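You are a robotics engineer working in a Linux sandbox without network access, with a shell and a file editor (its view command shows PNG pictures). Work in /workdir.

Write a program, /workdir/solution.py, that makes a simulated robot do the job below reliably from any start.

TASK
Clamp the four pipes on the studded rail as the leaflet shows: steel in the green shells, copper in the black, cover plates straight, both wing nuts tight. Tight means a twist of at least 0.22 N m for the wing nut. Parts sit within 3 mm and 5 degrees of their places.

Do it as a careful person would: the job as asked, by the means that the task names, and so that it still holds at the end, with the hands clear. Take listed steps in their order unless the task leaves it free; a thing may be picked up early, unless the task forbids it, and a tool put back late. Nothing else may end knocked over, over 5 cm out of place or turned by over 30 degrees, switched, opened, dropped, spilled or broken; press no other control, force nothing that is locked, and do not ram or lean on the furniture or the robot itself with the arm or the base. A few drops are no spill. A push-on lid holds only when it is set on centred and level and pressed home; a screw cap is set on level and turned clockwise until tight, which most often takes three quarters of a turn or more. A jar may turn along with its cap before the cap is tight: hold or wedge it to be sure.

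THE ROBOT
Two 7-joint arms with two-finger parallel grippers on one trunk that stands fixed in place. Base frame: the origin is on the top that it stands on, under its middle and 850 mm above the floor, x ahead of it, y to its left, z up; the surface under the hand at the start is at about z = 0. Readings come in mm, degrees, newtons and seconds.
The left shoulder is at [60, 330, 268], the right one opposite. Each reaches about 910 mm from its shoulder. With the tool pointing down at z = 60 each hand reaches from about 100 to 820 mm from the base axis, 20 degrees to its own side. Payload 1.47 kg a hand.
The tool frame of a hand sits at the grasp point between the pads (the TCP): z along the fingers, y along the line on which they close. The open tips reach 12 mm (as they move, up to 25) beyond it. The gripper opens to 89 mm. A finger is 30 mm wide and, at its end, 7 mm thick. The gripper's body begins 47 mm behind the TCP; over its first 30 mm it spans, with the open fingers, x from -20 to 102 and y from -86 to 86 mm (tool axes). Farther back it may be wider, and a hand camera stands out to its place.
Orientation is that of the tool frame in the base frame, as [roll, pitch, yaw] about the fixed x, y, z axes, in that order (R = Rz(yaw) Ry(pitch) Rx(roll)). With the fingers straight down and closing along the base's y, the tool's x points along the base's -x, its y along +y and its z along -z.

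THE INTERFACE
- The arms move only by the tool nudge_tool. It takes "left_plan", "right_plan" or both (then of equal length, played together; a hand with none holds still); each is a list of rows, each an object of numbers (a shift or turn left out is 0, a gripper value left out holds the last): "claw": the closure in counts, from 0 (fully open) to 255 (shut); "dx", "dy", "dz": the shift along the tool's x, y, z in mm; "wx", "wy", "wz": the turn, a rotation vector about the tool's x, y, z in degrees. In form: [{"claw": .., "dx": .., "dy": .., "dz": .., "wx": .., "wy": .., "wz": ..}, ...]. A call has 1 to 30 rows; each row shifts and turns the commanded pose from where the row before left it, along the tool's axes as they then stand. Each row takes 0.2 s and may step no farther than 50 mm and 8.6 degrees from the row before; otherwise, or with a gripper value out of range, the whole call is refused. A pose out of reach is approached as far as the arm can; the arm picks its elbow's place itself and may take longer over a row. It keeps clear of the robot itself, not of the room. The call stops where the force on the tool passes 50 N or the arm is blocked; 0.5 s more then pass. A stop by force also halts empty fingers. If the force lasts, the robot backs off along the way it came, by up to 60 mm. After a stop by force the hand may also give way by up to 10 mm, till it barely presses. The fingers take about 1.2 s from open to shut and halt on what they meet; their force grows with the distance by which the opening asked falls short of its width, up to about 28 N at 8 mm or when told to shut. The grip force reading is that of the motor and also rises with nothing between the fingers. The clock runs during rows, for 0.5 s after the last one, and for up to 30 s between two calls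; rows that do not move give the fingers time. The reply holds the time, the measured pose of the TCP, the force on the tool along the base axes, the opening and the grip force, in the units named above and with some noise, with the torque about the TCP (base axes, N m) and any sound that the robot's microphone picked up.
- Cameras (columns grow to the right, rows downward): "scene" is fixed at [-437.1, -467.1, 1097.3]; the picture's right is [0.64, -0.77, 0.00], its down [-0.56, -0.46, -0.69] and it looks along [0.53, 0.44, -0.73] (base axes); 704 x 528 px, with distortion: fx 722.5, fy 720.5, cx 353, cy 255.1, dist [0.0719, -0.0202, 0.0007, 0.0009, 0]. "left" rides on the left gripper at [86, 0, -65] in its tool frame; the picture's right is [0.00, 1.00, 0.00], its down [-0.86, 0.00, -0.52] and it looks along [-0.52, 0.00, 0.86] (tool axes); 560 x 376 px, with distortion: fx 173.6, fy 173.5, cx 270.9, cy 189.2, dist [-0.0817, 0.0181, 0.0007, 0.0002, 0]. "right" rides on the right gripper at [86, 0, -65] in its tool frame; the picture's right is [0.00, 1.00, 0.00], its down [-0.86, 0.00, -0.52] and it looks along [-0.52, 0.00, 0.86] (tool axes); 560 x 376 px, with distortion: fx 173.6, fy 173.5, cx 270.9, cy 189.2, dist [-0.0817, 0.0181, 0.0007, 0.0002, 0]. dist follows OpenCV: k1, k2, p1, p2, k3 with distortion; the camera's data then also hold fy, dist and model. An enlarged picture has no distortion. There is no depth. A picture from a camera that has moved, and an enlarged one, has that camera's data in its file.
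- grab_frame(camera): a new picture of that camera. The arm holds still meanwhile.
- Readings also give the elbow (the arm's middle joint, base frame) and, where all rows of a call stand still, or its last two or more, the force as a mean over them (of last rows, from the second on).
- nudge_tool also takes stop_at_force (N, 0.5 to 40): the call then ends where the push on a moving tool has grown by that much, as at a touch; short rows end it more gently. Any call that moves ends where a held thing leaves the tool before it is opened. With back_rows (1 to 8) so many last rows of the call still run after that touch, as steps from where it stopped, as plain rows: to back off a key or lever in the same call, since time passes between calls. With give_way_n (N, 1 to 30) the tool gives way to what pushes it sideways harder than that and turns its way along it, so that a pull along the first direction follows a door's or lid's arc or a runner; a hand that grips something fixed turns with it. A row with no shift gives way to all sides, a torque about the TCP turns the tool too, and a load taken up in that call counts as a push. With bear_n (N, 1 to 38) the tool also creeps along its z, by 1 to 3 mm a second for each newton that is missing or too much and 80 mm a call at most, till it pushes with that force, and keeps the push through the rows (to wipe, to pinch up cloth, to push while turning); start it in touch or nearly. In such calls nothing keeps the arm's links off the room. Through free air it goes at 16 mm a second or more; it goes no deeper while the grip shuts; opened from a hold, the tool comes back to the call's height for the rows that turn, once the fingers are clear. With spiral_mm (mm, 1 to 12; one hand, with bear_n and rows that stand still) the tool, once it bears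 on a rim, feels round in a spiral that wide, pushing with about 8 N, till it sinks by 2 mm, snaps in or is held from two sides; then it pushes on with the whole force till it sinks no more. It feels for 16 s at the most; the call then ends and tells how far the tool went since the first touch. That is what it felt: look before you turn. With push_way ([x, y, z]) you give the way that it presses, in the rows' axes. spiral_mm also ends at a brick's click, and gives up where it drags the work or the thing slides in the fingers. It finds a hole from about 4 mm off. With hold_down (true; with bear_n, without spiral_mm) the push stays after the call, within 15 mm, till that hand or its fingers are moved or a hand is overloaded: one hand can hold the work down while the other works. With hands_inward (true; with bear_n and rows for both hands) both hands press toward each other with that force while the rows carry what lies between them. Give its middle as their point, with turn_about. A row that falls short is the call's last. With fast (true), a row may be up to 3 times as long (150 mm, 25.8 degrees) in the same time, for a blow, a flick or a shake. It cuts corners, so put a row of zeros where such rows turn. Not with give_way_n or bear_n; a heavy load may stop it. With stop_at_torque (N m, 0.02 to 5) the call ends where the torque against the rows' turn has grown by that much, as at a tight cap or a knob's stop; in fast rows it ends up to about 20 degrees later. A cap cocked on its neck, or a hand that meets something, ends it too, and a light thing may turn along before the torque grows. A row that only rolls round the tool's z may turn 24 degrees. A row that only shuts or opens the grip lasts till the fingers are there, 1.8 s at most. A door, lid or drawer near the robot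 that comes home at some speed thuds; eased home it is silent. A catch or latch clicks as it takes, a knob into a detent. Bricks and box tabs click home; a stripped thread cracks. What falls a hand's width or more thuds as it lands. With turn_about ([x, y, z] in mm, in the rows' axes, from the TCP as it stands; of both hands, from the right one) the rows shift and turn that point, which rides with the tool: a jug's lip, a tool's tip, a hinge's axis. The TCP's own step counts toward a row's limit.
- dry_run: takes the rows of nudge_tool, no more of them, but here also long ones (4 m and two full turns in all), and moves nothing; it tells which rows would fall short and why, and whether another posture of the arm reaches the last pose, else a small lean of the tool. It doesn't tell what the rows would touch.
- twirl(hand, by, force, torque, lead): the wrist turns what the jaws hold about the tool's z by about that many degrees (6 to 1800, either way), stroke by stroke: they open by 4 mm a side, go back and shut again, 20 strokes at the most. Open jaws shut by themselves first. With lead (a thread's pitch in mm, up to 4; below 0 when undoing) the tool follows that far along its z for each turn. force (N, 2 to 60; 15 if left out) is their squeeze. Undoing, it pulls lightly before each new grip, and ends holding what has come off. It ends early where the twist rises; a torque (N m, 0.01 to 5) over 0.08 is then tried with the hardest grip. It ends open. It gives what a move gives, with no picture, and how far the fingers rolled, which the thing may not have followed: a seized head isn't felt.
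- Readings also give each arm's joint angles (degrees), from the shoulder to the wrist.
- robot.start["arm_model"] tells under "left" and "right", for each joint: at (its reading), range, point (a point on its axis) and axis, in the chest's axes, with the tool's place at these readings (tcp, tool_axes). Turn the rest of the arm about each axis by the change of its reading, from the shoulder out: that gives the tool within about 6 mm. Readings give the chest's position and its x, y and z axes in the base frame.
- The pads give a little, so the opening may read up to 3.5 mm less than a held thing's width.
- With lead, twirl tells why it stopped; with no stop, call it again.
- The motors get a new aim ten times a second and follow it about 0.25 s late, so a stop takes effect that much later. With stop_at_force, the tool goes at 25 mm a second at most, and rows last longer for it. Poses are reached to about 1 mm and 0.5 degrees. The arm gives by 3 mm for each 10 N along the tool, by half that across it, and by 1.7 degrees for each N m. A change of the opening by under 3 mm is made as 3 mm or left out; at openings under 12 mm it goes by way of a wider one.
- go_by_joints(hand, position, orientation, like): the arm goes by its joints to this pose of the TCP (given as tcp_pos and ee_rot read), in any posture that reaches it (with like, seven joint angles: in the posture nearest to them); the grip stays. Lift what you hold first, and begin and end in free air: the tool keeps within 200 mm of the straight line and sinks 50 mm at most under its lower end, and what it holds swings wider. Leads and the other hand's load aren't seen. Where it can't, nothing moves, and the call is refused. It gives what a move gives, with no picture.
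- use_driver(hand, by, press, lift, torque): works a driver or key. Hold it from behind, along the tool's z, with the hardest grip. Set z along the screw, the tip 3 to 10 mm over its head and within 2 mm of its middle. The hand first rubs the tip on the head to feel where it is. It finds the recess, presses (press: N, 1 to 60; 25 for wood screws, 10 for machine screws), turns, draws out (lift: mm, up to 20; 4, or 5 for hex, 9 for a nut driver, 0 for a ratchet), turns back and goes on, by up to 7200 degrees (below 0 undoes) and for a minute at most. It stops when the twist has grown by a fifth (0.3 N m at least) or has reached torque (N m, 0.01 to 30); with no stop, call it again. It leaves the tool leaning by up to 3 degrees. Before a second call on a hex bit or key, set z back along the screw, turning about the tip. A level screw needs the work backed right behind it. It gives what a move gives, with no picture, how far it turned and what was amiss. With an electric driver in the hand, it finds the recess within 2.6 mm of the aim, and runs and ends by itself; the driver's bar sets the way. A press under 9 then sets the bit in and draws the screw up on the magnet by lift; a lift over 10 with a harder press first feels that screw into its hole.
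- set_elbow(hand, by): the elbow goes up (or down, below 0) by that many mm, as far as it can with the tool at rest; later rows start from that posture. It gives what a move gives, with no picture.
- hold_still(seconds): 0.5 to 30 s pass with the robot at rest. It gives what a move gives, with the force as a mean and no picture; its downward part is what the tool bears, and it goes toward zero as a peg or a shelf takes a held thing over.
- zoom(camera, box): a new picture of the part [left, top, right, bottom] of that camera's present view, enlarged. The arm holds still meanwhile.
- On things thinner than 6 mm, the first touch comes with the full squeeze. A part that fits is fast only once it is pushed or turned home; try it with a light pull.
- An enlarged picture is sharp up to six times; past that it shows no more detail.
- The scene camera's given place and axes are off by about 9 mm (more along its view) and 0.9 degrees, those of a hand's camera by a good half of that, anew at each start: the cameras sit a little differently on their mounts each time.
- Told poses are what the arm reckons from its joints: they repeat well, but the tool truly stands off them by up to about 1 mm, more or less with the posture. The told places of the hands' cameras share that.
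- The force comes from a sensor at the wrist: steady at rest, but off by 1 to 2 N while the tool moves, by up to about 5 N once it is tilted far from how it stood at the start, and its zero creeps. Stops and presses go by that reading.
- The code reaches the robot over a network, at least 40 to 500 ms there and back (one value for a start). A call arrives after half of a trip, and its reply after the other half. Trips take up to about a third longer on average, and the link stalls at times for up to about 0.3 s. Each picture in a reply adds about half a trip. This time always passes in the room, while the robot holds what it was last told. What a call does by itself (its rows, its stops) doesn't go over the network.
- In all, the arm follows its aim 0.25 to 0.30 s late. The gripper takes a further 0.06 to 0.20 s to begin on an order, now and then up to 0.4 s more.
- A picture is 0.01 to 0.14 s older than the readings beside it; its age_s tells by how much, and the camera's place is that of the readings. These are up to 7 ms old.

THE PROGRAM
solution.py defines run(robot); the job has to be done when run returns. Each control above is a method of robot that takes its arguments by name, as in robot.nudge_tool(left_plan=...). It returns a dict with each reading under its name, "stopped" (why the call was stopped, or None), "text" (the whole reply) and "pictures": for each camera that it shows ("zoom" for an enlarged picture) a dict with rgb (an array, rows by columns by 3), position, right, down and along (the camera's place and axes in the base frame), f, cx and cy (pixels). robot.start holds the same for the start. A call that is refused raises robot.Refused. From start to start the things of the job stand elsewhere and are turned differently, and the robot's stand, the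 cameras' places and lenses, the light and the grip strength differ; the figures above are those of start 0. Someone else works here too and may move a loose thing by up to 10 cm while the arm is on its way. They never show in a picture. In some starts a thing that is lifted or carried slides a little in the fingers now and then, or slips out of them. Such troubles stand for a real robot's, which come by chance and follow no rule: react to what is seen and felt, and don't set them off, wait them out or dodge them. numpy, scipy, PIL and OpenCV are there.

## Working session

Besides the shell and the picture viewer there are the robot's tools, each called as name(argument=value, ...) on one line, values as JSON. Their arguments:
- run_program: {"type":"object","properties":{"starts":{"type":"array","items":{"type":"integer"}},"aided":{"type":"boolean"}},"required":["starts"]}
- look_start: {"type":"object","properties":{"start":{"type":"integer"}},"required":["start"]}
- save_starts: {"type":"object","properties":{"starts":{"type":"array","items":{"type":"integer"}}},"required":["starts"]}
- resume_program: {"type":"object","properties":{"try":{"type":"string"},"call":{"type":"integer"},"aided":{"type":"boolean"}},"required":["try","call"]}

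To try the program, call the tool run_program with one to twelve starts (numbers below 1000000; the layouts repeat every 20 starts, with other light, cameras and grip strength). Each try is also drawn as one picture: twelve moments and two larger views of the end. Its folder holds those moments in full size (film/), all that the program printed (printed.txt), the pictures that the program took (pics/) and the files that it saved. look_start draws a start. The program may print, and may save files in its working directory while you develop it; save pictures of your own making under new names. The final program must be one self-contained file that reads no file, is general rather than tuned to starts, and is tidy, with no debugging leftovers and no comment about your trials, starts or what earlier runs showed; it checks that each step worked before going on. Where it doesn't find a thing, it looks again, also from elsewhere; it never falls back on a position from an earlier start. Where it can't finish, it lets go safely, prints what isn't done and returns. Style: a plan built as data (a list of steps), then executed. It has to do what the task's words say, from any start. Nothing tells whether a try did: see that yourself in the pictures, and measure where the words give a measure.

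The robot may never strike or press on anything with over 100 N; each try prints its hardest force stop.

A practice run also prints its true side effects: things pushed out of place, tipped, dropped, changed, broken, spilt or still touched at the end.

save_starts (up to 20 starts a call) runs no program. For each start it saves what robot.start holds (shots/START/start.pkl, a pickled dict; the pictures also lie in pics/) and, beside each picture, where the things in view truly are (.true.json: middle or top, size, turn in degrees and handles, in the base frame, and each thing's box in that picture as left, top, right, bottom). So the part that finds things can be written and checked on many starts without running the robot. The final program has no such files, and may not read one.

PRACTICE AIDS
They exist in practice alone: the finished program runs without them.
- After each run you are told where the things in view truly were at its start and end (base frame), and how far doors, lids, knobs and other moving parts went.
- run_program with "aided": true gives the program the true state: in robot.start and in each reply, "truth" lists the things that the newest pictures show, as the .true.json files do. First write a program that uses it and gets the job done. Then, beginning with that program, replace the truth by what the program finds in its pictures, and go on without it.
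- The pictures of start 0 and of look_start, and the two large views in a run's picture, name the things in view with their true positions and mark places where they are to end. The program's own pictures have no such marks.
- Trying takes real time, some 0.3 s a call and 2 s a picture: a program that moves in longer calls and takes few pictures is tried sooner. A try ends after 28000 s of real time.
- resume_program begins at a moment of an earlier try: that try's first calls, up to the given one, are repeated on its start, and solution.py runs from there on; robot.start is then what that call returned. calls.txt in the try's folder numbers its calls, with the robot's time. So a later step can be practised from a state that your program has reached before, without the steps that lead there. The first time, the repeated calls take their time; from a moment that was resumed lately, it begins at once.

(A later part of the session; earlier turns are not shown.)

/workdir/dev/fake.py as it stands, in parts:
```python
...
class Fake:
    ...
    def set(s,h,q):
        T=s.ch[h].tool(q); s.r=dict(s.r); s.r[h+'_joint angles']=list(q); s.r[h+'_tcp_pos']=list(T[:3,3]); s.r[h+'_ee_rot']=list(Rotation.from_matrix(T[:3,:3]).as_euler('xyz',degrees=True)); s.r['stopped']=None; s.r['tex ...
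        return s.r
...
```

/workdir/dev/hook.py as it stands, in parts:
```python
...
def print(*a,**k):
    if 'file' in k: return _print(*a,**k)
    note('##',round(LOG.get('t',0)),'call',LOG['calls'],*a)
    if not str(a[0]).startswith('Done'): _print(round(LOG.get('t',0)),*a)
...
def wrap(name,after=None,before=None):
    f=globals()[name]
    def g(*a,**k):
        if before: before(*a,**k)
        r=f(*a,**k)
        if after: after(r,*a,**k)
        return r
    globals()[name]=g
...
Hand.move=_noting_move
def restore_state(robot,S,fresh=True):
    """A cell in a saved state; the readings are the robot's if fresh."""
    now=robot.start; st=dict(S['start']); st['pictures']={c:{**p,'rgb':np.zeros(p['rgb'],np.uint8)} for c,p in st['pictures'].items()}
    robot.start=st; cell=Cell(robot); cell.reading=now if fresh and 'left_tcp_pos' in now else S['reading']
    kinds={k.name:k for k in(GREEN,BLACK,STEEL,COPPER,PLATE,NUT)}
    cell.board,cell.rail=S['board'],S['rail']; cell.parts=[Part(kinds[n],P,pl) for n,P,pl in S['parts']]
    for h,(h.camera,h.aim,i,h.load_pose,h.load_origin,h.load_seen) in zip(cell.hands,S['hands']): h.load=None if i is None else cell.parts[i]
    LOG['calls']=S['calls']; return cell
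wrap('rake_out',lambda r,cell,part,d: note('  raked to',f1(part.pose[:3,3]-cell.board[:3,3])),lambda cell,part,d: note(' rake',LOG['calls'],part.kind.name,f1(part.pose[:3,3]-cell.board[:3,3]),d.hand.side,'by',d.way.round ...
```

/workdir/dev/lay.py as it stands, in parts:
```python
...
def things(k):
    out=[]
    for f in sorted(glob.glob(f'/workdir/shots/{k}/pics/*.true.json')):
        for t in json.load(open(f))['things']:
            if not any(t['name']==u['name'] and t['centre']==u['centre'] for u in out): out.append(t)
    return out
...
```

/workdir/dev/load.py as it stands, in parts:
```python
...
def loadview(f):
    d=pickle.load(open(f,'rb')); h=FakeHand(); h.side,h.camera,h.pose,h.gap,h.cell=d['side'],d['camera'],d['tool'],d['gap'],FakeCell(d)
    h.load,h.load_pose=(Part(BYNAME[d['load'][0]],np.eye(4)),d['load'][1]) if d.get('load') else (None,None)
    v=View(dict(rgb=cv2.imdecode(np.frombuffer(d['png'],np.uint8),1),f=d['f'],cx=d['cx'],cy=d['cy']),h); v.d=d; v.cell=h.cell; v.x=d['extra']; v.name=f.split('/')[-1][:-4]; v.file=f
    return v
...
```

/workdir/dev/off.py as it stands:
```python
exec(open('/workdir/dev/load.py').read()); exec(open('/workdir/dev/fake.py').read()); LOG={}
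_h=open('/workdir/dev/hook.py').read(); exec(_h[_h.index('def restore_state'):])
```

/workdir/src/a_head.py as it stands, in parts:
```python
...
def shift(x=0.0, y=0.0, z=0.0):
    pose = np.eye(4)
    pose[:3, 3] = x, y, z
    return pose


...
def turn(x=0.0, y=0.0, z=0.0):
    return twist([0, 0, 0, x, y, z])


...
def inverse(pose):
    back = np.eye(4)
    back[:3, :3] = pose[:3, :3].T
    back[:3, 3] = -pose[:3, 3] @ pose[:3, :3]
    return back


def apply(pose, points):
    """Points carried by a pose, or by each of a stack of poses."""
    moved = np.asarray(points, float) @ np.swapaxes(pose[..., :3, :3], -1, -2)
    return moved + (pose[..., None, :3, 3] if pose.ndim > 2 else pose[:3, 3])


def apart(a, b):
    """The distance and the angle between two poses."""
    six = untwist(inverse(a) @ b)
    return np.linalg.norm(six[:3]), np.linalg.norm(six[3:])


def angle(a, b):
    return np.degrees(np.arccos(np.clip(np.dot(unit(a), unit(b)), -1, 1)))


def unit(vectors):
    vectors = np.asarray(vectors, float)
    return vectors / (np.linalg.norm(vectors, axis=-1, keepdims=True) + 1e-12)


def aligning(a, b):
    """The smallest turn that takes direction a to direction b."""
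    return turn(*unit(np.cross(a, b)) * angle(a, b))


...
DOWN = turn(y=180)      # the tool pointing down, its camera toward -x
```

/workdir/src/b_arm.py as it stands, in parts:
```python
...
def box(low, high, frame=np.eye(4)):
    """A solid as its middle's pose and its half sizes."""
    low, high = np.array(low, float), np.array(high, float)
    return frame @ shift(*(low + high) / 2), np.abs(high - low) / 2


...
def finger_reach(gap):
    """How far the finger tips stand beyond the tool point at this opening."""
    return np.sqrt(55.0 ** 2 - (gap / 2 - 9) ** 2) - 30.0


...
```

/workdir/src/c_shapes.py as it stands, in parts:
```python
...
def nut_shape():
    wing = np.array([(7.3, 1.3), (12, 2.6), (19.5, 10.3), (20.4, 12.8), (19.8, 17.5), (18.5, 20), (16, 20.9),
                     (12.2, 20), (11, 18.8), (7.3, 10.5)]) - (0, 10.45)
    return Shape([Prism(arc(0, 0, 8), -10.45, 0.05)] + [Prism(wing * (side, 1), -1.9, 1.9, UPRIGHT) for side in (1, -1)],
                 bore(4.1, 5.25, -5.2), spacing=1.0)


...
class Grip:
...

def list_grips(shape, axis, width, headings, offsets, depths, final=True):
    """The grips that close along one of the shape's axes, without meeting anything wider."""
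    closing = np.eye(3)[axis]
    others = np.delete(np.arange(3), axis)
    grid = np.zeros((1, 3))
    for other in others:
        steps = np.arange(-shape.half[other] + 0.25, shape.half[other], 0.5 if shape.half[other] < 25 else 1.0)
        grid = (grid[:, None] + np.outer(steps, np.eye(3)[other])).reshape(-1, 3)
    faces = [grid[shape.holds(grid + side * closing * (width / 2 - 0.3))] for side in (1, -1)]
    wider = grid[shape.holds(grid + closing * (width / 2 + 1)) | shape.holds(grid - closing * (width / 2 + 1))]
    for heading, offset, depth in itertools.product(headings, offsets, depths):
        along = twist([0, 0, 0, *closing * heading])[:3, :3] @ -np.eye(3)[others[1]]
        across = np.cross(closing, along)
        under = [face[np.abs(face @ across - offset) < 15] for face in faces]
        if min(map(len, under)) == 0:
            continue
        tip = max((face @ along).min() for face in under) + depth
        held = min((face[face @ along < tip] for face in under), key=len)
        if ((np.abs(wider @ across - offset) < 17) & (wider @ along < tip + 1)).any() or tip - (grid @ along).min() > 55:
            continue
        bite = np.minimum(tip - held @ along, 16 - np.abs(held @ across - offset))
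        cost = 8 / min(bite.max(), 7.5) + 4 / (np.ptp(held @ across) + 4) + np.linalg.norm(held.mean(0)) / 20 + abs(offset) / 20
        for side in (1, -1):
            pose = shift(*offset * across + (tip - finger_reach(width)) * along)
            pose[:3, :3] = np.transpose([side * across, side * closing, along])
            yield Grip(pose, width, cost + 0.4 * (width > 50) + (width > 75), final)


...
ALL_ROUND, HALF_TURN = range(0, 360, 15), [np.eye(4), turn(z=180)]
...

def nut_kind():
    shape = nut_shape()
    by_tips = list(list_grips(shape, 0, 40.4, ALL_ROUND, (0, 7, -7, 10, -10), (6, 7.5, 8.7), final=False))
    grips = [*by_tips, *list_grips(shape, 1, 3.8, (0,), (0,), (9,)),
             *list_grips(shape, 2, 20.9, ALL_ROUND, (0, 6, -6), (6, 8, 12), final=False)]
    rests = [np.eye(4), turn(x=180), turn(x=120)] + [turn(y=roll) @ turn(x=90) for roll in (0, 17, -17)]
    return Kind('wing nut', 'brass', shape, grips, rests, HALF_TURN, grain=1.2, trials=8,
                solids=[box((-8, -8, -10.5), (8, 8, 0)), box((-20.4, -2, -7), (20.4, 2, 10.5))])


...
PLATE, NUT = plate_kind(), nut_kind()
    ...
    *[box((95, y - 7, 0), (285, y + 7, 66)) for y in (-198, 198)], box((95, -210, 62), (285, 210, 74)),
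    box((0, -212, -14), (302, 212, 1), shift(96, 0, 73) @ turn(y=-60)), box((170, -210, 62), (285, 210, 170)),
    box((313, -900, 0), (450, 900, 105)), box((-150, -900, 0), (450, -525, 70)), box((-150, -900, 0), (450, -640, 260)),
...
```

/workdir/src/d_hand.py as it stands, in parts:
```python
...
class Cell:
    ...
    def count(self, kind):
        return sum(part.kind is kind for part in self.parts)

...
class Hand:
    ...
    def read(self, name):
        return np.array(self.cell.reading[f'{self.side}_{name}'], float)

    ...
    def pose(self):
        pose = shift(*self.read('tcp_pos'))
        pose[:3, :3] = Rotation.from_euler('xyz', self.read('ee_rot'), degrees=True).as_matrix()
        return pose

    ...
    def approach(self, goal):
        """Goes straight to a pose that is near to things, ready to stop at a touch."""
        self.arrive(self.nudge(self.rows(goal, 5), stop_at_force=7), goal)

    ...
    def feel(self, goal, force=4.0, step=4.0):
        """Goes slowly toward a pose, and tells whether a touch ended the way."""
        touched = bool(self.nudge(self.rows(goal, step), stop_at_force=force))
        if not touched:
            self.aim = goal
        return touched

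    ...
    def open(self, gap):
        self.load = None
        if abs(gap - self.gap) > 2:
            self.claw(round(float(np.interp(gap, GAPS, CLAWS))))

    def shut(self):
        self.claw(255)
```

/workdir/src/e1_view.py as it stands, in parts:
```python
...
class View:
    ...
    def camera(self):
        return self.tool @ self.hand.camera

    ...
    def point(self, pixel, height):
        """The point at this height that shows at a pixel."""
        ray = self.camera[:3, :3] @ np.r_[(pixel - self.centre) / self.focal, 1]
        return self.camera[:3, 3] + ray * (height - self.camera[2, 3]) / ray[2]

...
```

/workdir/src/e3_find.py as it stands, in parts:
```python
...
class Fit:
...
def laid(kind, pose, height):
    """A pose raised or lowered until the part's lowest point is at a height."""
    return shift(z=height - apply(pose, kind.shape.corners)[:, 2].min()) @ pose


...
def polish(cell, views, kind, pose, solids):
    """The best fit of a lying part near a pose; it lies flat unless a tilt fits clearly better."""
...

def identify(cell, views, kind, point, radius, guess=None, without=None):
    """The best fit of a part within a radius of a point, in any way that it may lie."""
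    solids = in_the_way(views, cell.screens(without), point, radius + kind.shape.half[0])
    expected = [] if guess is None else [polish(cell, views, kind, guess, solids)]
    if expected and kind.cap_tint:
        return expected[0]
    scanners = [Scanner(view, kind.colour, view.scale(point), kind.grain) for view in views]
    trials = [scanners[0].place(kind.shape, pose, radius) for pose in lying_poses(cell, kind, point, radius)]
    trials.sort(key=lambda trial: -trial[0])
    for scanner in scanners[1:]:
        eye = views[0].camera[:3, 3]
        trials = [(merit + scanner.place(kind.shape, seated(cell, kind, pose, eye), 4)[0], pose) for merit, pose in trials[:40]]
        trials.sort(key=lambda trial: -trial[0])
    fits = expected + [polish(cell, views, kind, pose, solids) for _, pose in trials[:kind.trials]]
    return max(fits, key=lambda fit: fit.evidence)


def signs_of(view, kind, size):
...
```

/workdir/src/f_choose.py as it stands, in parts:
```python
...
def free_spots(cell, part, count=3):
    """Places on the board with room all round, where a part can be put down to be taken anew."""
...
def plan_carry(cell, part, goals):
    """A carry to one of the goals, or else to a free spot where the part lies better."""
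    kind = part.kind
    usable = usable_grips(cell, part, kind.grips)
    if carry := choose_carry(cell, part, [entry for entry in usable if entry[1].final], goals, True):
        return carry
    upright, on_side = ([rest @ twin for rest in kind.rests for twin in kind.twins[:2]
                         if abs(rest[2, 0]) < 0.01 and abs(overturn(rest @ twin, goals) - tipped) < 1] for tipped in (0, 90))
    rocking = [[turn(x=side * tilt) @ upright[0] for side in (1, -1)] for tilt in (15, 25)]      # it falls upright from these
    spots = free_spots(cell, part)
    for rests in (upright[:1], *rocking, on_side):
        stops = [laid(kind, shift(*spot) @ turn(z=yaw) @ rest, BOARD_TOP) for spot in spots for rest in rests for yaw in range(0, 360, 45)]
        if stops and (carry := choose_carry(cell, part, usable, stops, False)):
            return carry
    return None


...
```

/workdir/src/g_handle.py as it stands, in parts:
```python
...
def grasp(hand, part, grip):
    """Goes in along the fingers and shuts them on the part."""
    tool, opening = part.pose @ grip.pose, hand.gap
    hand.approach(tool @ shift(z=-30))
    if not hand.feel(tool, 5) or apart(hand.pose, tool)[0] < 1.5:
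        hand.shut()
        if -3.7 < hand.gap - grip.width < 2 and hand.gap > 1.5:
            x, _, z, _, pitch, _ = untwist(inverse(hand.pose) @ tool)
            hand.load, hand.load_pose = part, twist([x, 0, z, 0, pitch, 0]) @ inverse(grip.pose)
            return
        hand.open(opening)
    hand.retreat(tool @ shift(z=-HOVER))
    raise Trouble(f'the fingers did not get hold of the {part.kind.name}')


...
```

View /workdir/v/a.png

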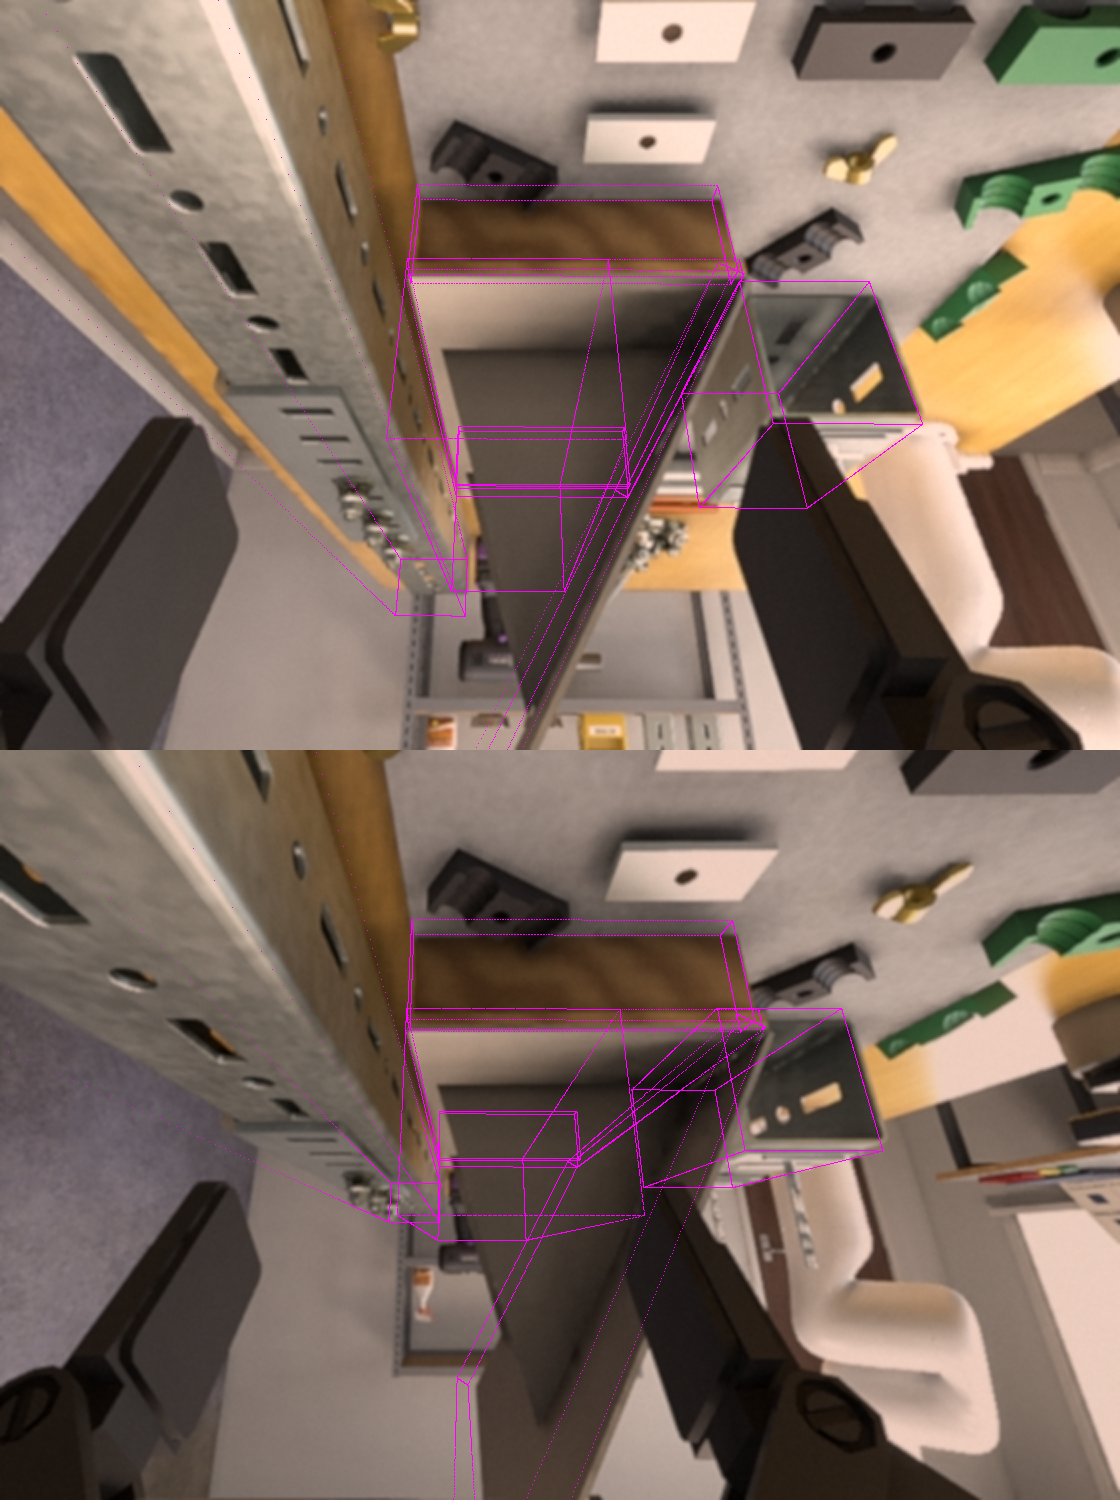

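```bash
cd /workdir; cat > dev/tmp.py <<'E'
exec(open('/workdir/dev/load.py').read())
vs=[loadview(f) for f in sorted(glob.glob('runs/028_start69/v00*run*'))]
H=vs[0].rgb.shape[0]*2
def tri(p,q):
    A=[];b=[]
    for v,px in zip(vs,(p,(q[0],q[1]-H))):
        o=v.camera[:3,3]; d=unit(v.camera[:3,:3]@np.r_[((np.array(px)+.5)/2-.5-v.centre)/v.focal,1]); M=np.eye(3)-np.outer(d,d); A.append(M); b.append(M@o)
    x=np.linalg.lstsq(np.vstack(A),np.concatenate(b),rcond=None); return x[0]-vs[0].cell.board[:3,3],np.sqrt(x[1])
print(tri((443,350),(441,1086)),tri((525,710),(540,1420)),tri((412,277),(411,1030)),tri((735,277),(760,1028)))
for v,px in zip(vs,((443,350),(441,1086-H))): print(v.point(np.array(px)/2,74)-v.cell.board[:3,3])
for v,px in zip(vs,((680,350),(700,1086-H))): print(v.point(np.array(px)/2,74)-v.cell.board[:3,3])
E
python3 dev/tmp.py; cat dev/truth.py dev/blind.py dev/dry.py dev/dryall.sh dev/fake.py
```

```text
(array([ 269.6 , -133.72,   79.24]), array([0.69])) (array([ 214.5 , -127.28,  276.1 ]), array([5.46])) (array([ 282.02, -207.65,   73.53]), array([0.59])) (array([ 101.04, -214.88,   76.51]), array([1.65]))
[ 270.94 -123.18   74.  ]
[ 269.47 -118.48   74.  ]
[ 111.37 -124.3    74.  ]
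[  85.21 -120.09   74.  ]
KINDS={'green clamp shell':GREEN,'black clamp shell':BLACK,'steel pipe':STEEL,'copper pipe':COPPER,'cover plate':PLATE,'wing nut':NUT}
def truth_rail(ts):
    p=max([t['centre'] for t in ts if t['name']=='cover plate'],key=lambda c:c[1]); return shift(p[0]-155,p[1]+265,0)
def truth_part(t,rail,sign=1):
    k=KINDS[t['name']]; c=np.array(t['centre'],float); rel=c-rail[:3,3]
    if k in (GREEN,BLACK,PLATE):
        R=turn(z=t['yaw']+90)
        if t['tilt']>170: R=R@turn(x=180)
        elif t['tilt']>2:
            R=(turn(y=-t['tilt']) if rel[0]<-90 else turn(x=t['tilt']))@R
        if t['tilt'] in (0,180): c[2]=t['foot_top_z'][0]+k.shape.half[2]
    elif k is NUT:
        roll=np.degrees(np.arcsin((np.ptp(t['foot_top_z'])-16)/41))*.9 if t['tilt']>45 else 0
        R=turn(z=t['yaw'])@turn(y=roll*(1 if np.sin(np.radians(t['yaw']))<0 else -1))@turn(x=sign*t['tilt'])
    else: R=turn(z=t['yaw']); c[2]=20+k.shape.half[2]
    return Part(k,shift(*c)@R)
# perception replaced by the model, for checking the logic and the ways offline
class _V:
    def __init__(s,hand): s.hand=hand; s.name='-'
def snap(hand,points,margin): return _V(hand)
def get_ready(cell):
    ts=things_of(cell.robot.start['truth']); cell.board=cell.rail=truth_rail(ts); cell.parts=[truth_part(t,cell.rail) for t in ts]
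def identify(cell,views,kind,point,radius,guess=None,without=None):
    if kind is NUT and 1<angle(guess[:3,2],UP)<35: guess=laid(kind,guess@aligning(UP,guess[2,:3]),12)
    return Fit(1,1,guess)
def fit_on_rail(cell,view,part,pose): return Fit(1,1,pose)
def fit_rail(cell,views,rail,*a): return Fit(1,1,rail)
def seen_in_hand(hand): return hand.load_pose
def feed_over_stud(hand,goal): hand.glide(goal@inverse(hand.load_pose))
_g=grasp
def grasp(hand,part,grip): LOG['width']=grip.width; _g(hand,part,grip)
def _nut(cell,carry,place):
    h=carry.hand; p=h.load; h.glide(carry.goal@inverse(h.load_pose)); release(h); p.pose=carry.goal; p.placed=True
for _s in PLAN[-2:]: _s.mount=_nut
_co=carry_out
def carry_out(cell,step):
    try: _co(cell,step,6)
    except Trouble as e:
        survey(cell,[]); p=min((p for p in cell.parts if p.kind is step.kind and not p.placed),key=lambda p:overturn(p.pose,step.goals(cell))); print('FAILED',step.words,p.pose[:3,3]-cell.rail[:3,3]); p.pose=step.goals(cell)[0]; p.placed=True
def sink(hand,goal,distance): hand.glide(goal@inverse(hand.load_pose))
_lo=lay_on
def lay_on2(cell,carry,place):
    h=carry.hand; p=h.load; h.glide(carry.goal@inverse(h.load_pose)); release(h); p.pose=carry.goal; p.placed=True
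for _s in PLAN: _s.mount=lay_on2
def survey(cell,kinds,near=None): cell.parts+=LOG.pop('lost',[])
def _lose(cell,p): cell.parts.remove(p); LOG.setdefault('lost',[]).append(p)
Cell.lose=_lose
_do=rake_out
def rake_out(cell,part,d):
    LOG['width']=0; _do(cell,part,d); print('rake',part.kind.name,d.way.round())
    if cell.ground(part.pose[:3,3])==0:
        ups=[(r@t)[2,:3] for r in part.kind.rests for t in part.kind.twins]; up=min(ups,key=lambda u:angle(u,part.pose[2,:3])); part.pose=laid(part.kind,part.pose@aligning(up,part.pose[2,:3]),0)
# run a dev script on the kinematic stand-in: dry.py layout files...
import sys,os
exec(open('/workdir/dev/load.py').read()); exec(open('/workdir/dev/fake.py').read())
import shutil; D=os.environ.get('DRY','/tmp/dry'); shutil.rmtree(D,ignore_errors=True); os.makedirs(D); os.chdir(D)
LOG={'n':0,'label':'','truth':lay.things(int(sys.argv[1])),'calls':0}
for f in sys.argv[2:]: exec(compile(open('/workdir/dev/'+f).read(),f,'exec'))
run(Fake(int(sys.argv[1])))
#!/bin/bash
# dry run on the given layouts, two at a time
cd /workdir
one(){ DRY=/tmp/dry$1 timeout 1500 python3 dev/dry.py $1 hook.py blind.py > /tmp/dry_$1.txt 2>&1; }
export -f one
printf '%s\n' "$@" | xargs -P2 -I{} bash -c 'one {}'
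for k in "$@"; do echo "== $k: $(grep -c ' take ' /tmp/dry$k/log.txt) takes"; awk '{$1="";print}' /tmp/dry_$k.txt | uniq -c | cut -c1-170; done
import lay
class Fake:
    class Refused(Exception): pass
    def __init__(s,k):
        s.start=pickle.load(open(f'/workdir/shots/{k}/start.pkl','rb')); s.start['truth']=lay.things(k); s.r={k:v for k,v in s.start.items() if k not in('pictures','truth')}
        s.ch={h:Chain(s.start['arm_model'][h],shift(*s.start['chest position']),h=='left') for h in('left','right')}; s.n=0; s.verbose=False
    def set(s,h,q):
        T=s.ch[h].tool(q); s.r=dict(s.r); s.r[h+'_joint angles']=list(q); s.r[h+'_tcp_pos']=list(T[:3,3]); s.r[h+'_ee_rot']=list(Rotation.from_matrix(T[:3,:3]).as_euler('xyz',degrees=True)); s.r['stopped']=None; s.r['text']=''
        return s.r
    def go_by_joints(s,hand,position,orientation,like):
        s.r['time_s']+=1+np.abs(np.array(like)-s.r[hand+'_joint angles']).max()/45
        if s.verbose: print('   go',hand,np.round(position),np.round(like))
        return s.set(hand,like)
    def nudge_tool(s,left_plan=None,right_plan=None,**o):
        h='left' if left_plan else 'right'; q=np.array(s.r[h+'_joint angles']); T=s.ch[h].tool(q)
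        for r in left_plan or right_plan:
            T=T@twist([r.get(k,0) for k in('dx','dy','dz','wx','wy','wz')]); q=s.ch[h].solve(T,[q])[0][0]
            if 'claw' in r: s.r[h+'_finger_gap']=float(np.interp(r['claw'],CLAWS[::-1],GAPS[::-1])) if r['claw']<255 else LOG.get('width',0)
        return s.set(h,q)
    def zoom(s,camera,box): return dict(pictures=dict(zoom=dict(rgb=np.zeros((375,560,3),np.uint8),f=500,cx=280,cy=187)))

def restore(v,k):
    """A cell on the stand-in in the state of a saved view."""
    robot=Fake(k); cell=Cell(robot); cell.board,cell.rail,cell.parts=v.cell.board,v.cell.rail,v.cell.parts
    for i,h in enumerate(cell.hands):
        if 'joints' in v.d: q=v.d['joints'][i]
        else:
            B=np.array([p[:3,3] for p,_ in v.d['robot'][20*i:20*i+20]])
            if h.side==v.hand.side:
                Q,ok=h.chain.solve(v.tool,USUAL_POSTURE+50*np.random.default_rng(1).normal(0,1,(1500,7))); Q=Q[ok&(h.chain.slack(Q)>0)]
                e=np.abs(h.chain.balls(Q)[0][:,:20]-B).max((1,2)); q=Q[e.argmin()]
            else: q=PARKED
        cell.reading=robot.set(h.side,q); h.aim=h.pose
    return robot,cell
def why(h,q):
    c,r=h.balls(np.array([q]),h.body()); link=np.r_[h.chain.ball_link,np.full(len(h.body()),7)]; m,far,near=link>1,link>4,link<3
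    oc,orr=h.other.balls(h.other.joints[None],h.other.body())
    return 'bench %.0f other %.0f mast %.0f self %.0f slack %.0f'%((distance_to_boxes(c[:,m],h.cell.solids())-r[m]).min(),distance_between_balls(c,r,oc[0],orr)[0],distance_between_balls(c[:,m],r[m],MAST_BALLS[:,:3],MAST_BALLS[:,3])[0],distance_between_balls(c[:,far],r[far],c[:,near],r[near])[0],h.chain.slack(q))
def offline(f,k=0):
    S=pickle.load(open(f,'rb')); robot=Fake(k); cell=restore_state(robot,S,False); robot.r=dict(S['reading']); return cell
```

```bash
cd /workdir; for s in 20 69 36 33 67 51; do echo -n "$s: "; for c in $(grep "did not get hold" runs/028_start$s/log.txt | awk '{print $4}'); do awk -v c=$c '$1==c-2' runs/028_start$s/moves.txt | sed 's/.*\] \([0-9.]*\) \[.*/\1/' | tr '\n' ' '; done; echo; done; sed -n 1,200p dev/moves.py | head -5; cat shots/0/pics/*scene*.true.json | python3 -c "
import json,sys
t=json.load(sys.stdin)
for x in t['things']:
    if 'nut' in x['name']: print(x)"; python3 - <<'E'
import sys; sys.path.insert(0,'/workdir/dev'); import lay
for k in range(20):
    print(k,[(t['foot_top_z'],t['tilt']) for t in lay.things(k) if 'nut' in t['name']])
E
```

```text
20: 16.4 16.0 15.2 10.0 16.0 16.4 14.0 13.2 
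69: 16.4 16.0 10.0 16.4 16.0 
36: 13.9 
33: 28.9 28.9 28.9 28.9 28.5 
67: 16.6 15.5 15.5 15.5 14.0 16.6 
51: 15.2 16.0 15.6 13.2 
exec(open('/workdir/dev/off.py').read())
import re
def moves(run):
    out=[]
    for l in open(run+'/moves.txt'):
{'name': 'wing nut', 'centre': [503.0, -72.0, 20.0], 'size': [41.0, 16.0, 21.0], 'yaw': 8.0, 'tilt': 90, 'foot_top_z': [12.0, 28.0], 'box': [494, 253, 509, 268]}
{'name': 'wing nut', 'centre': [427.0, -185.0, 10.0], 'size': [41.0, 16.0, 21.0], 'yaw': 98.0, 'tilt': 87, 'foot_top_z': [-6.0, 26.0], 'box': [522, 304, 541, 321]}
0 [([12.0, 28.0], 90), ([-6.0, 26.0], 87)]
1 [([12.0, 28.0], 90), ([-8.0, 26.0], 80)]
2 [([-6.0, 26.0], 86), ([6.0, 34.0], 90)]
3 [([-7.0, 25.0], 83), ([12.0, 28.0], 90)]
4 [([12.0, 28.0], 90), ([12.0, 28.0], 90)]
5 [([12.0, 28.0], 90), ([12.0, 28.0], 90)]
6 [([6.0, 34.0], 90), ([6.0, 34.0], 90)]
7 [([12.0, 28.0], 90), ([12.0, 28.0], 90)]
8 [([12.0, 28.0], 90), ([12.0, 28.0], 90)]
9 [([6.0, 34.0], 90), ([6.0, 34.0], 90)]
10 [([-6.0, 22.0], 90), ([12.0, 28.0], 90)]
11 [([12.0, 28.0], 90), ([0.0, 16.0], 90)]
12 [([12.0, 28.0], 90), ([12.0, 28.0], 90)]
13 [([12.0, 28.0], 90), ([-5.0, 19.0], 119)]
14 [([6.0, 34.0], 90), ([6.0, 34.0], 90)]
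15 [([-6.0, 25.0], 89), ([12.0, 28.0], 90)]
16 [([-8.0, 27.0], 79), ([12.0, 28.0], 90)]
17 [([-7.0, 26.0], 82), ([12.0, 28.0], 90)]
18 [([12.0, 28.0], 90), ([12.0, 28.0], 90)]
19 [([12.0, 28.0], 90), ([12.0, 28.0], 90)]
```

```bash
cd /workdir; cp -r src /tmp/src_028; python3 - <<'E'
import re
def sub(f,a,b):
    s=open(f).read(); assert s.count(a)==1,(f,a,s.count(a)); open(f,'w').write(s.replace(a,b))
c='src/c_shapes.py'
sub(c,"box((170, -210, 62), (285, 210, 170))","box((170, -140, 62), (275, 140, 280))")
sub(c,'''def list_grips(shape, axis, width, headings, offsets, depths, final=True):
    """The grips that close along one of the shape's axes, without meeting anything wider."""
    closing = np.eye(3)[axis]
    others = np.delete(np.arange(3), axis)
    grid = np.zeros((1, 3))
''','''def list_grips(shape, axis, width, headings, offsets, depths, final=True, middle=0.0):
    """The grips that close along one of the shape's axes, without meeting anything wider."""
    closing = np.eye(3)[axis]
    others = np.delete(np.arange(3), axis)
    grid = middle * closing[None]
''')
sub(c,"pose = shift(*offset * across + (tip - finger_reach(width)) * along)","pose = shift(*middle * closing + offset * across + (tip - finger_reach(width)) * along)")
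sub(c,'''def nut_kind():
    shape = nut_shape()
    by_tips = list(list_grips(shape, 0, 40.4, ALL_ROUND, (0, 7, -7, 10, -10), (6, 7.5, 8.7), final=False))
    grips = [*by_tips, *list_grips(shape, 1, 3.8, (0,), (0,), (9,)),
             *list_grips(shape, 2, 20.9, ALL_ROUND, (0, 6, -6), (6, 8, 12), final=False)]
    rests = [np.eye(4), turn(x=180), turn(x=120)] + [turn(y=roll) @ turn(x=90) for roll in (0, 17, -17)]
''','''def wing_end_grips(shape):
    """Grips on the ends of a lying nut's wings, so deep that they also catch a wing that has sunk to the ground."""
    leans = (0, 23, 1.0), (0, 15, 1.2), (0, 7, 1.4), (15, 6, 2.2), (30, 2, 2.5), (45, 0, 2.5), (60, -2, 3.0)
    for tilt, twin, side, camera, (lean, beyond, cost) in itertools.product((90, 120), HALF_TURN, (0, 180), (90, -90), leans):
        nut = turn(x=tilt) @ twin
        ground = shift(0, apply(nut, (0, 0, 4))[1], apply(nut, shape.corners)[:, 2].min() + 0.7)
        corner = turn(z=side) @ shift(y=beyond) @ turn(x=-lean) @ shift(0, -15.5, finger_reach(40.8))
        yield Grip(inverse(nut) @ ground @ corner @ turn(z=camera) @ DOWN, 40.8, cost, False)


def nut_kind():
    shape = nut_shape()
    grips = [*list_grips(shape, 1, 3.8, (0,), (0,), (9,)), *wing_end_grips(shape),
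             *list_grips(shape, 2, 10.5, ALL_ROUND, (0, 8, -8, 12, -12), (3.6, 4.8), final=False, middle=-5.2),
             *list_grips(shape, 2, 20.9, ALL_ROUND, (0, 6, -6), (6, 8, 12), final=False)]
    rests = [np.eye(4), turn(x=120)] + [turn(y=roll) @ turn(x=90) for roll in (0, 17, -17)]
''')
e='src/e3_find.py'
sub(e,'''def identify(cell, views''','''def level_wings(cell, pose):
    """A nut's pose with its wings level, unless it leans on something: it rolls at the least touch."""
    if abs(pose[2, 0]) > 0.36:
        return pose
    ups = [(rest @ twin)[2, :3] for rest in NUT.rests for twin in NUT.twins if rest[2, 0] == 0]
    points = apply(pose, NUT.shape.corners)
    height = min(cell.ground(points), key=lambda height: abs(height - points[:, 2].min()))
    return laid(NUT, pose @ aligning(min(ups, key=lambda up: angle(up, pose[2, :3])), pose[2, :3]), height)


def identify(cell, views''')
sub(e,'''    fits = expected + [polish(cell, views, kind, pose, solids) for _, pose in trials[:kind.trials]]
    return max(fits, key=lambda fit: fit.evidence)
''','''    fits = expected + [polish(cell, views, kind, pose, solids) for _, pose in trials[:kind.trials]]
    fit = max(fits, key=lambda fit: fit.evidence)
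    return Fit(fit.quality, fit.evidence, level_wings(cell, fit.pose)) if kind is NUT else fit
''')
f='src/f_choose.py'
sub(f,'''    rocking = [[turn(x=side * tilt) @ upright[0] for side in (1, -1)] for tilt in (15, 25)]      # it falls upright from these
    spots = free_spots(cell, part)
    for rests in (upright[:1], *rocking, on_side):''','''    rocking = [turn(x=tilt) @ upright[0] for tilt in (26, -26)]       # it falls upright from these
    spots = free_spots(cell, part)
    for rests in (upright[:1], rocking, on_side):''')
g='src/g_handle.py'
sub(g,'''    tool, opening = part.pose @ grip.pose, hand.gap
    hand.approach(tool @ shift(z=-30))
    if not hand.feel(tool, 5) or apart(hand.pose, tool)[0] < 1.5:
        hand.shut()
        if -3.7 < hand.gap - grip.width < 2 and hand.gap > 1.5:''','''    tool, opening = part.pose @ grip.pose, hand.gap
    short, narrow = (1.5, max(grip.width - 3.7, 1.5)) if grip.final else (5, 3)      # any hold will do to lay a nut elsewhere
    hand.approach(tool @ shift(z=-30))
    if not hand.feel(tool, 5) or apart(hand.pose, tool)[0] < short:
        hand.shut()
        if narrow < hand.gap < grip.width + short + 0.5:''')
E
cat > dev/tmp.py <<'E'
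exec(open('/workdir/dev/off.py').read())
from collections import Counter
print(Counter(g.width for g in NUT.grips))
for g in NUT.grips:
    if g.width in(10.5,) and g.pose[2,1]>0 and g.pose[1,2]<0 or g.width==40.8 and g.pose[0,1]>0 and g.pose[1,2]<-.4: print(g.width,'along',g.pose[:3,2],'end at',g.pose[:3,3]+g.pose[:3,2]*finger_reach(g.width),'%.2f'%g.cost)
print([r[2,0] for r in NUT.rests], sorted(set(round(g.cost,1) for g in NUT.grips if g.width==20.9)))
E
python3 dev/tmp.py
```

```text
Traceback (most recent call last):
  File "/workdir/dev/tmp.py", line 1, in <module>
    exec(open('/workdir/dev/off.py').read())
    ~~~~^^^^^^^^^^^^^^^^^^^^^^^^^^^^^^^^^^^^
  File "<string>", line 2, in <module>
  File "<string>", line 9, in <module>
NameError: name 'wrap' is not defined. Did you mean: 'grasp'?
```

```bash
cd /workdir; python3 - <<'E'
s=open('dev/hook.py').read()
i=s.index("wrap('rake_out'"); j=s.index('def restore_state')
open('dev/hook.py','w').write(s[:j]+s[i:].rstrip('\n')+'\n'+s[j:i])
E
python3 dev/tmp.py
```

```text
Counter({20.9: 432, 40.8: 112, 10.5: 72, 3.8: 2})
40.8 along [ 0. -1.  0.] end at [ 0.  -7.3 -3.5] 1.00
40.8 along [ 0. -1.  0.] end at [ 0.  -7.3  4.5] 1.20
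40.8 along [ 0. -1.  0.] end at [ 0.  -7.3 12.5] 1.40
40.8 along [ 0.   -0.97  0.26] end at [ 0.   -3.29 12.97] 2.20
40.8 along [ 0.   -0.87  0.5 ] end at [ 0.    0.45 15.42] 2.50
40.8 along [ 0.   -0.71  0.71] end at [ 0.    3.66 14.96] 2.50
40.8 along [ 0.   -0.5   0.87] end at [ 0.    6.12 13.75] 3.00
40.8 along [-0. -1.  0.] end at [-0.  -7.3 11.5] 1.00
40.8 along [-0. -1.  0.] end at [ 0.  -7.3  3.5] 1.20
40.8 along [-0. -1.  0.] end at [ 0.  -7.3 -4.5] 1.40
40.8 along [ 0.   -0.97 -0.26] end at [ 0.   -3.29 -4.97] 2.20
40.8 along [ 0.   -0.87 -0.5 ] end at [ 0.    0.45 -7.42] 2.50
40.8 along [ 0.   -0.71 -0.71] end at [ 0.    3.66 -6.96] 2.50
40.8 along [ 0.   -0.5  -0.87] end at [ 0.    6.12 -5.75] 3.00
40.8 along [ 0.   -0.87  0.5 ] end at [ 0.   -7.43 -0.37] 1.00
40.8 along [ 0.   -0.87  0.5 ] end at [ 0.   -3.43  6.56] 1.20
40.8 along [ 0.   -0.87  0.5 ] end at [ 0.    0.57 13.49] 1.40
40.8 along [ 0.   -0.71  0.71] end at [ 0.    4.28 11.89] 2.20
40.8 along [ 0.   -0.5   0.87] end at [ 0.    8.74 12.14] 2.50
40.8 along [-0.   -0.87  0.5 ] end at [-0.    0.07 12.62] 1.00
40.8 along [-0.   -0.87  0.5 ] end at [ 0.   -3.93  5.69] 1.20
40.8 along [-0.   -0.87  0.5 ] end at [ 0.   -7.93 -1.23] 1.40
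40.8 along [ 0.   -0.97  0.26] end at [ 0.   -4.7  -3.65] 2.20
40.8 along [ 0. -1. -0.] end at [ 0.   -2.68 -7.64] 2.50
40.8 along [ 0.   -0.97 -0.26] end at [ 0.    0.33 -8.85] 2.50
40.8 along [ 0.   -0.87 -0.5 ] end at [ 0.    3.07 -9.03] 3.00
10.5 along [ 0. -1.  0.] end at [ 0.    4.15 -5.2 ] 2.84
10.5 along [ 0. -1.  0.] end at [ 0.    2.95 -5.2 ] 2.25
10.5 along [ 0. -1.  0.] end at [ 8.    4.15 -5.2 ] 3.24
10.5 along [ 0. -1.  0.] end at [ 8.    2.95 -5.2 ] 2.65
10.5 along [ 0. -1.  0.] end at [-8.    4.15 -5.2 ] 3.24
10.5 along [ 0. -1.  0.] end at [-8.    2.95 -5.2 ] 2.65
10.5 along [ 0. -1.  0.] end at [12.    4.15 -5.2 ] 3.51
10.5 along [ 0. -1.  0.] end at [12.    2.95 -5.2 ] 2.93
10.5 along [ 0. -1.  0.] end at [-12.     4.15  -5.2 ] 3.51
10.5 along [ 0. -1.  0.] end at [-12.     2.95  -5.2 ] 2.93
10.5 along [ 0.26 -0.97  0.  ] end at [10.44  7.4  -5.2 ] 3.53
10.5 along [ 0.26 -0.97  0.  ] end at [10.75  6.24 -5.2 ] 3.03
10.5 along [ 0.5  -0.87  0.  ] end at [ 8.23  9.74 -5.2 ] 3.52
10.5 along [ 0.5  -0.87  0.  ] end at [ 8.83  8.7  -5.2 ] 2.95
10.5 along [-0.5  -0.87  0.  ] end at [-8.18  9.83 -5.2 ] 3.53
10.5 along [-0.5  -0.87  0.  ] end at [-8.78  8.79 -5.2 ] 2.96
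10.5 along [-0.26 -0.97  0.  ] end at [-10.43   7.45  -5.2 ] 3.53
10.5 along [-0.26 -0.97  0.  ] end at [-10.74   6.29  -5.2 ] 3.03
[np.float64(0.0), np.float64(0.0), np.float64(0.0), np.float64(-0.29237170472273677), np.float64(0.29237170472273677)] [np.float64(2.3), np.float64(2.4), np.float64(2.6), np.float64(2.7), np.float64(2.8), np.float64(2.9), np.float64(3.0), np.float64(3.1), np.float64(3.2), np.float64(3.4), np.float64(3.5), np.float64(3.6), np.float64(3.8), np.float64(4.3), np.float64(4.4), np.float64(4.5), np.float64(8.5), np.float64(9.4)]
```

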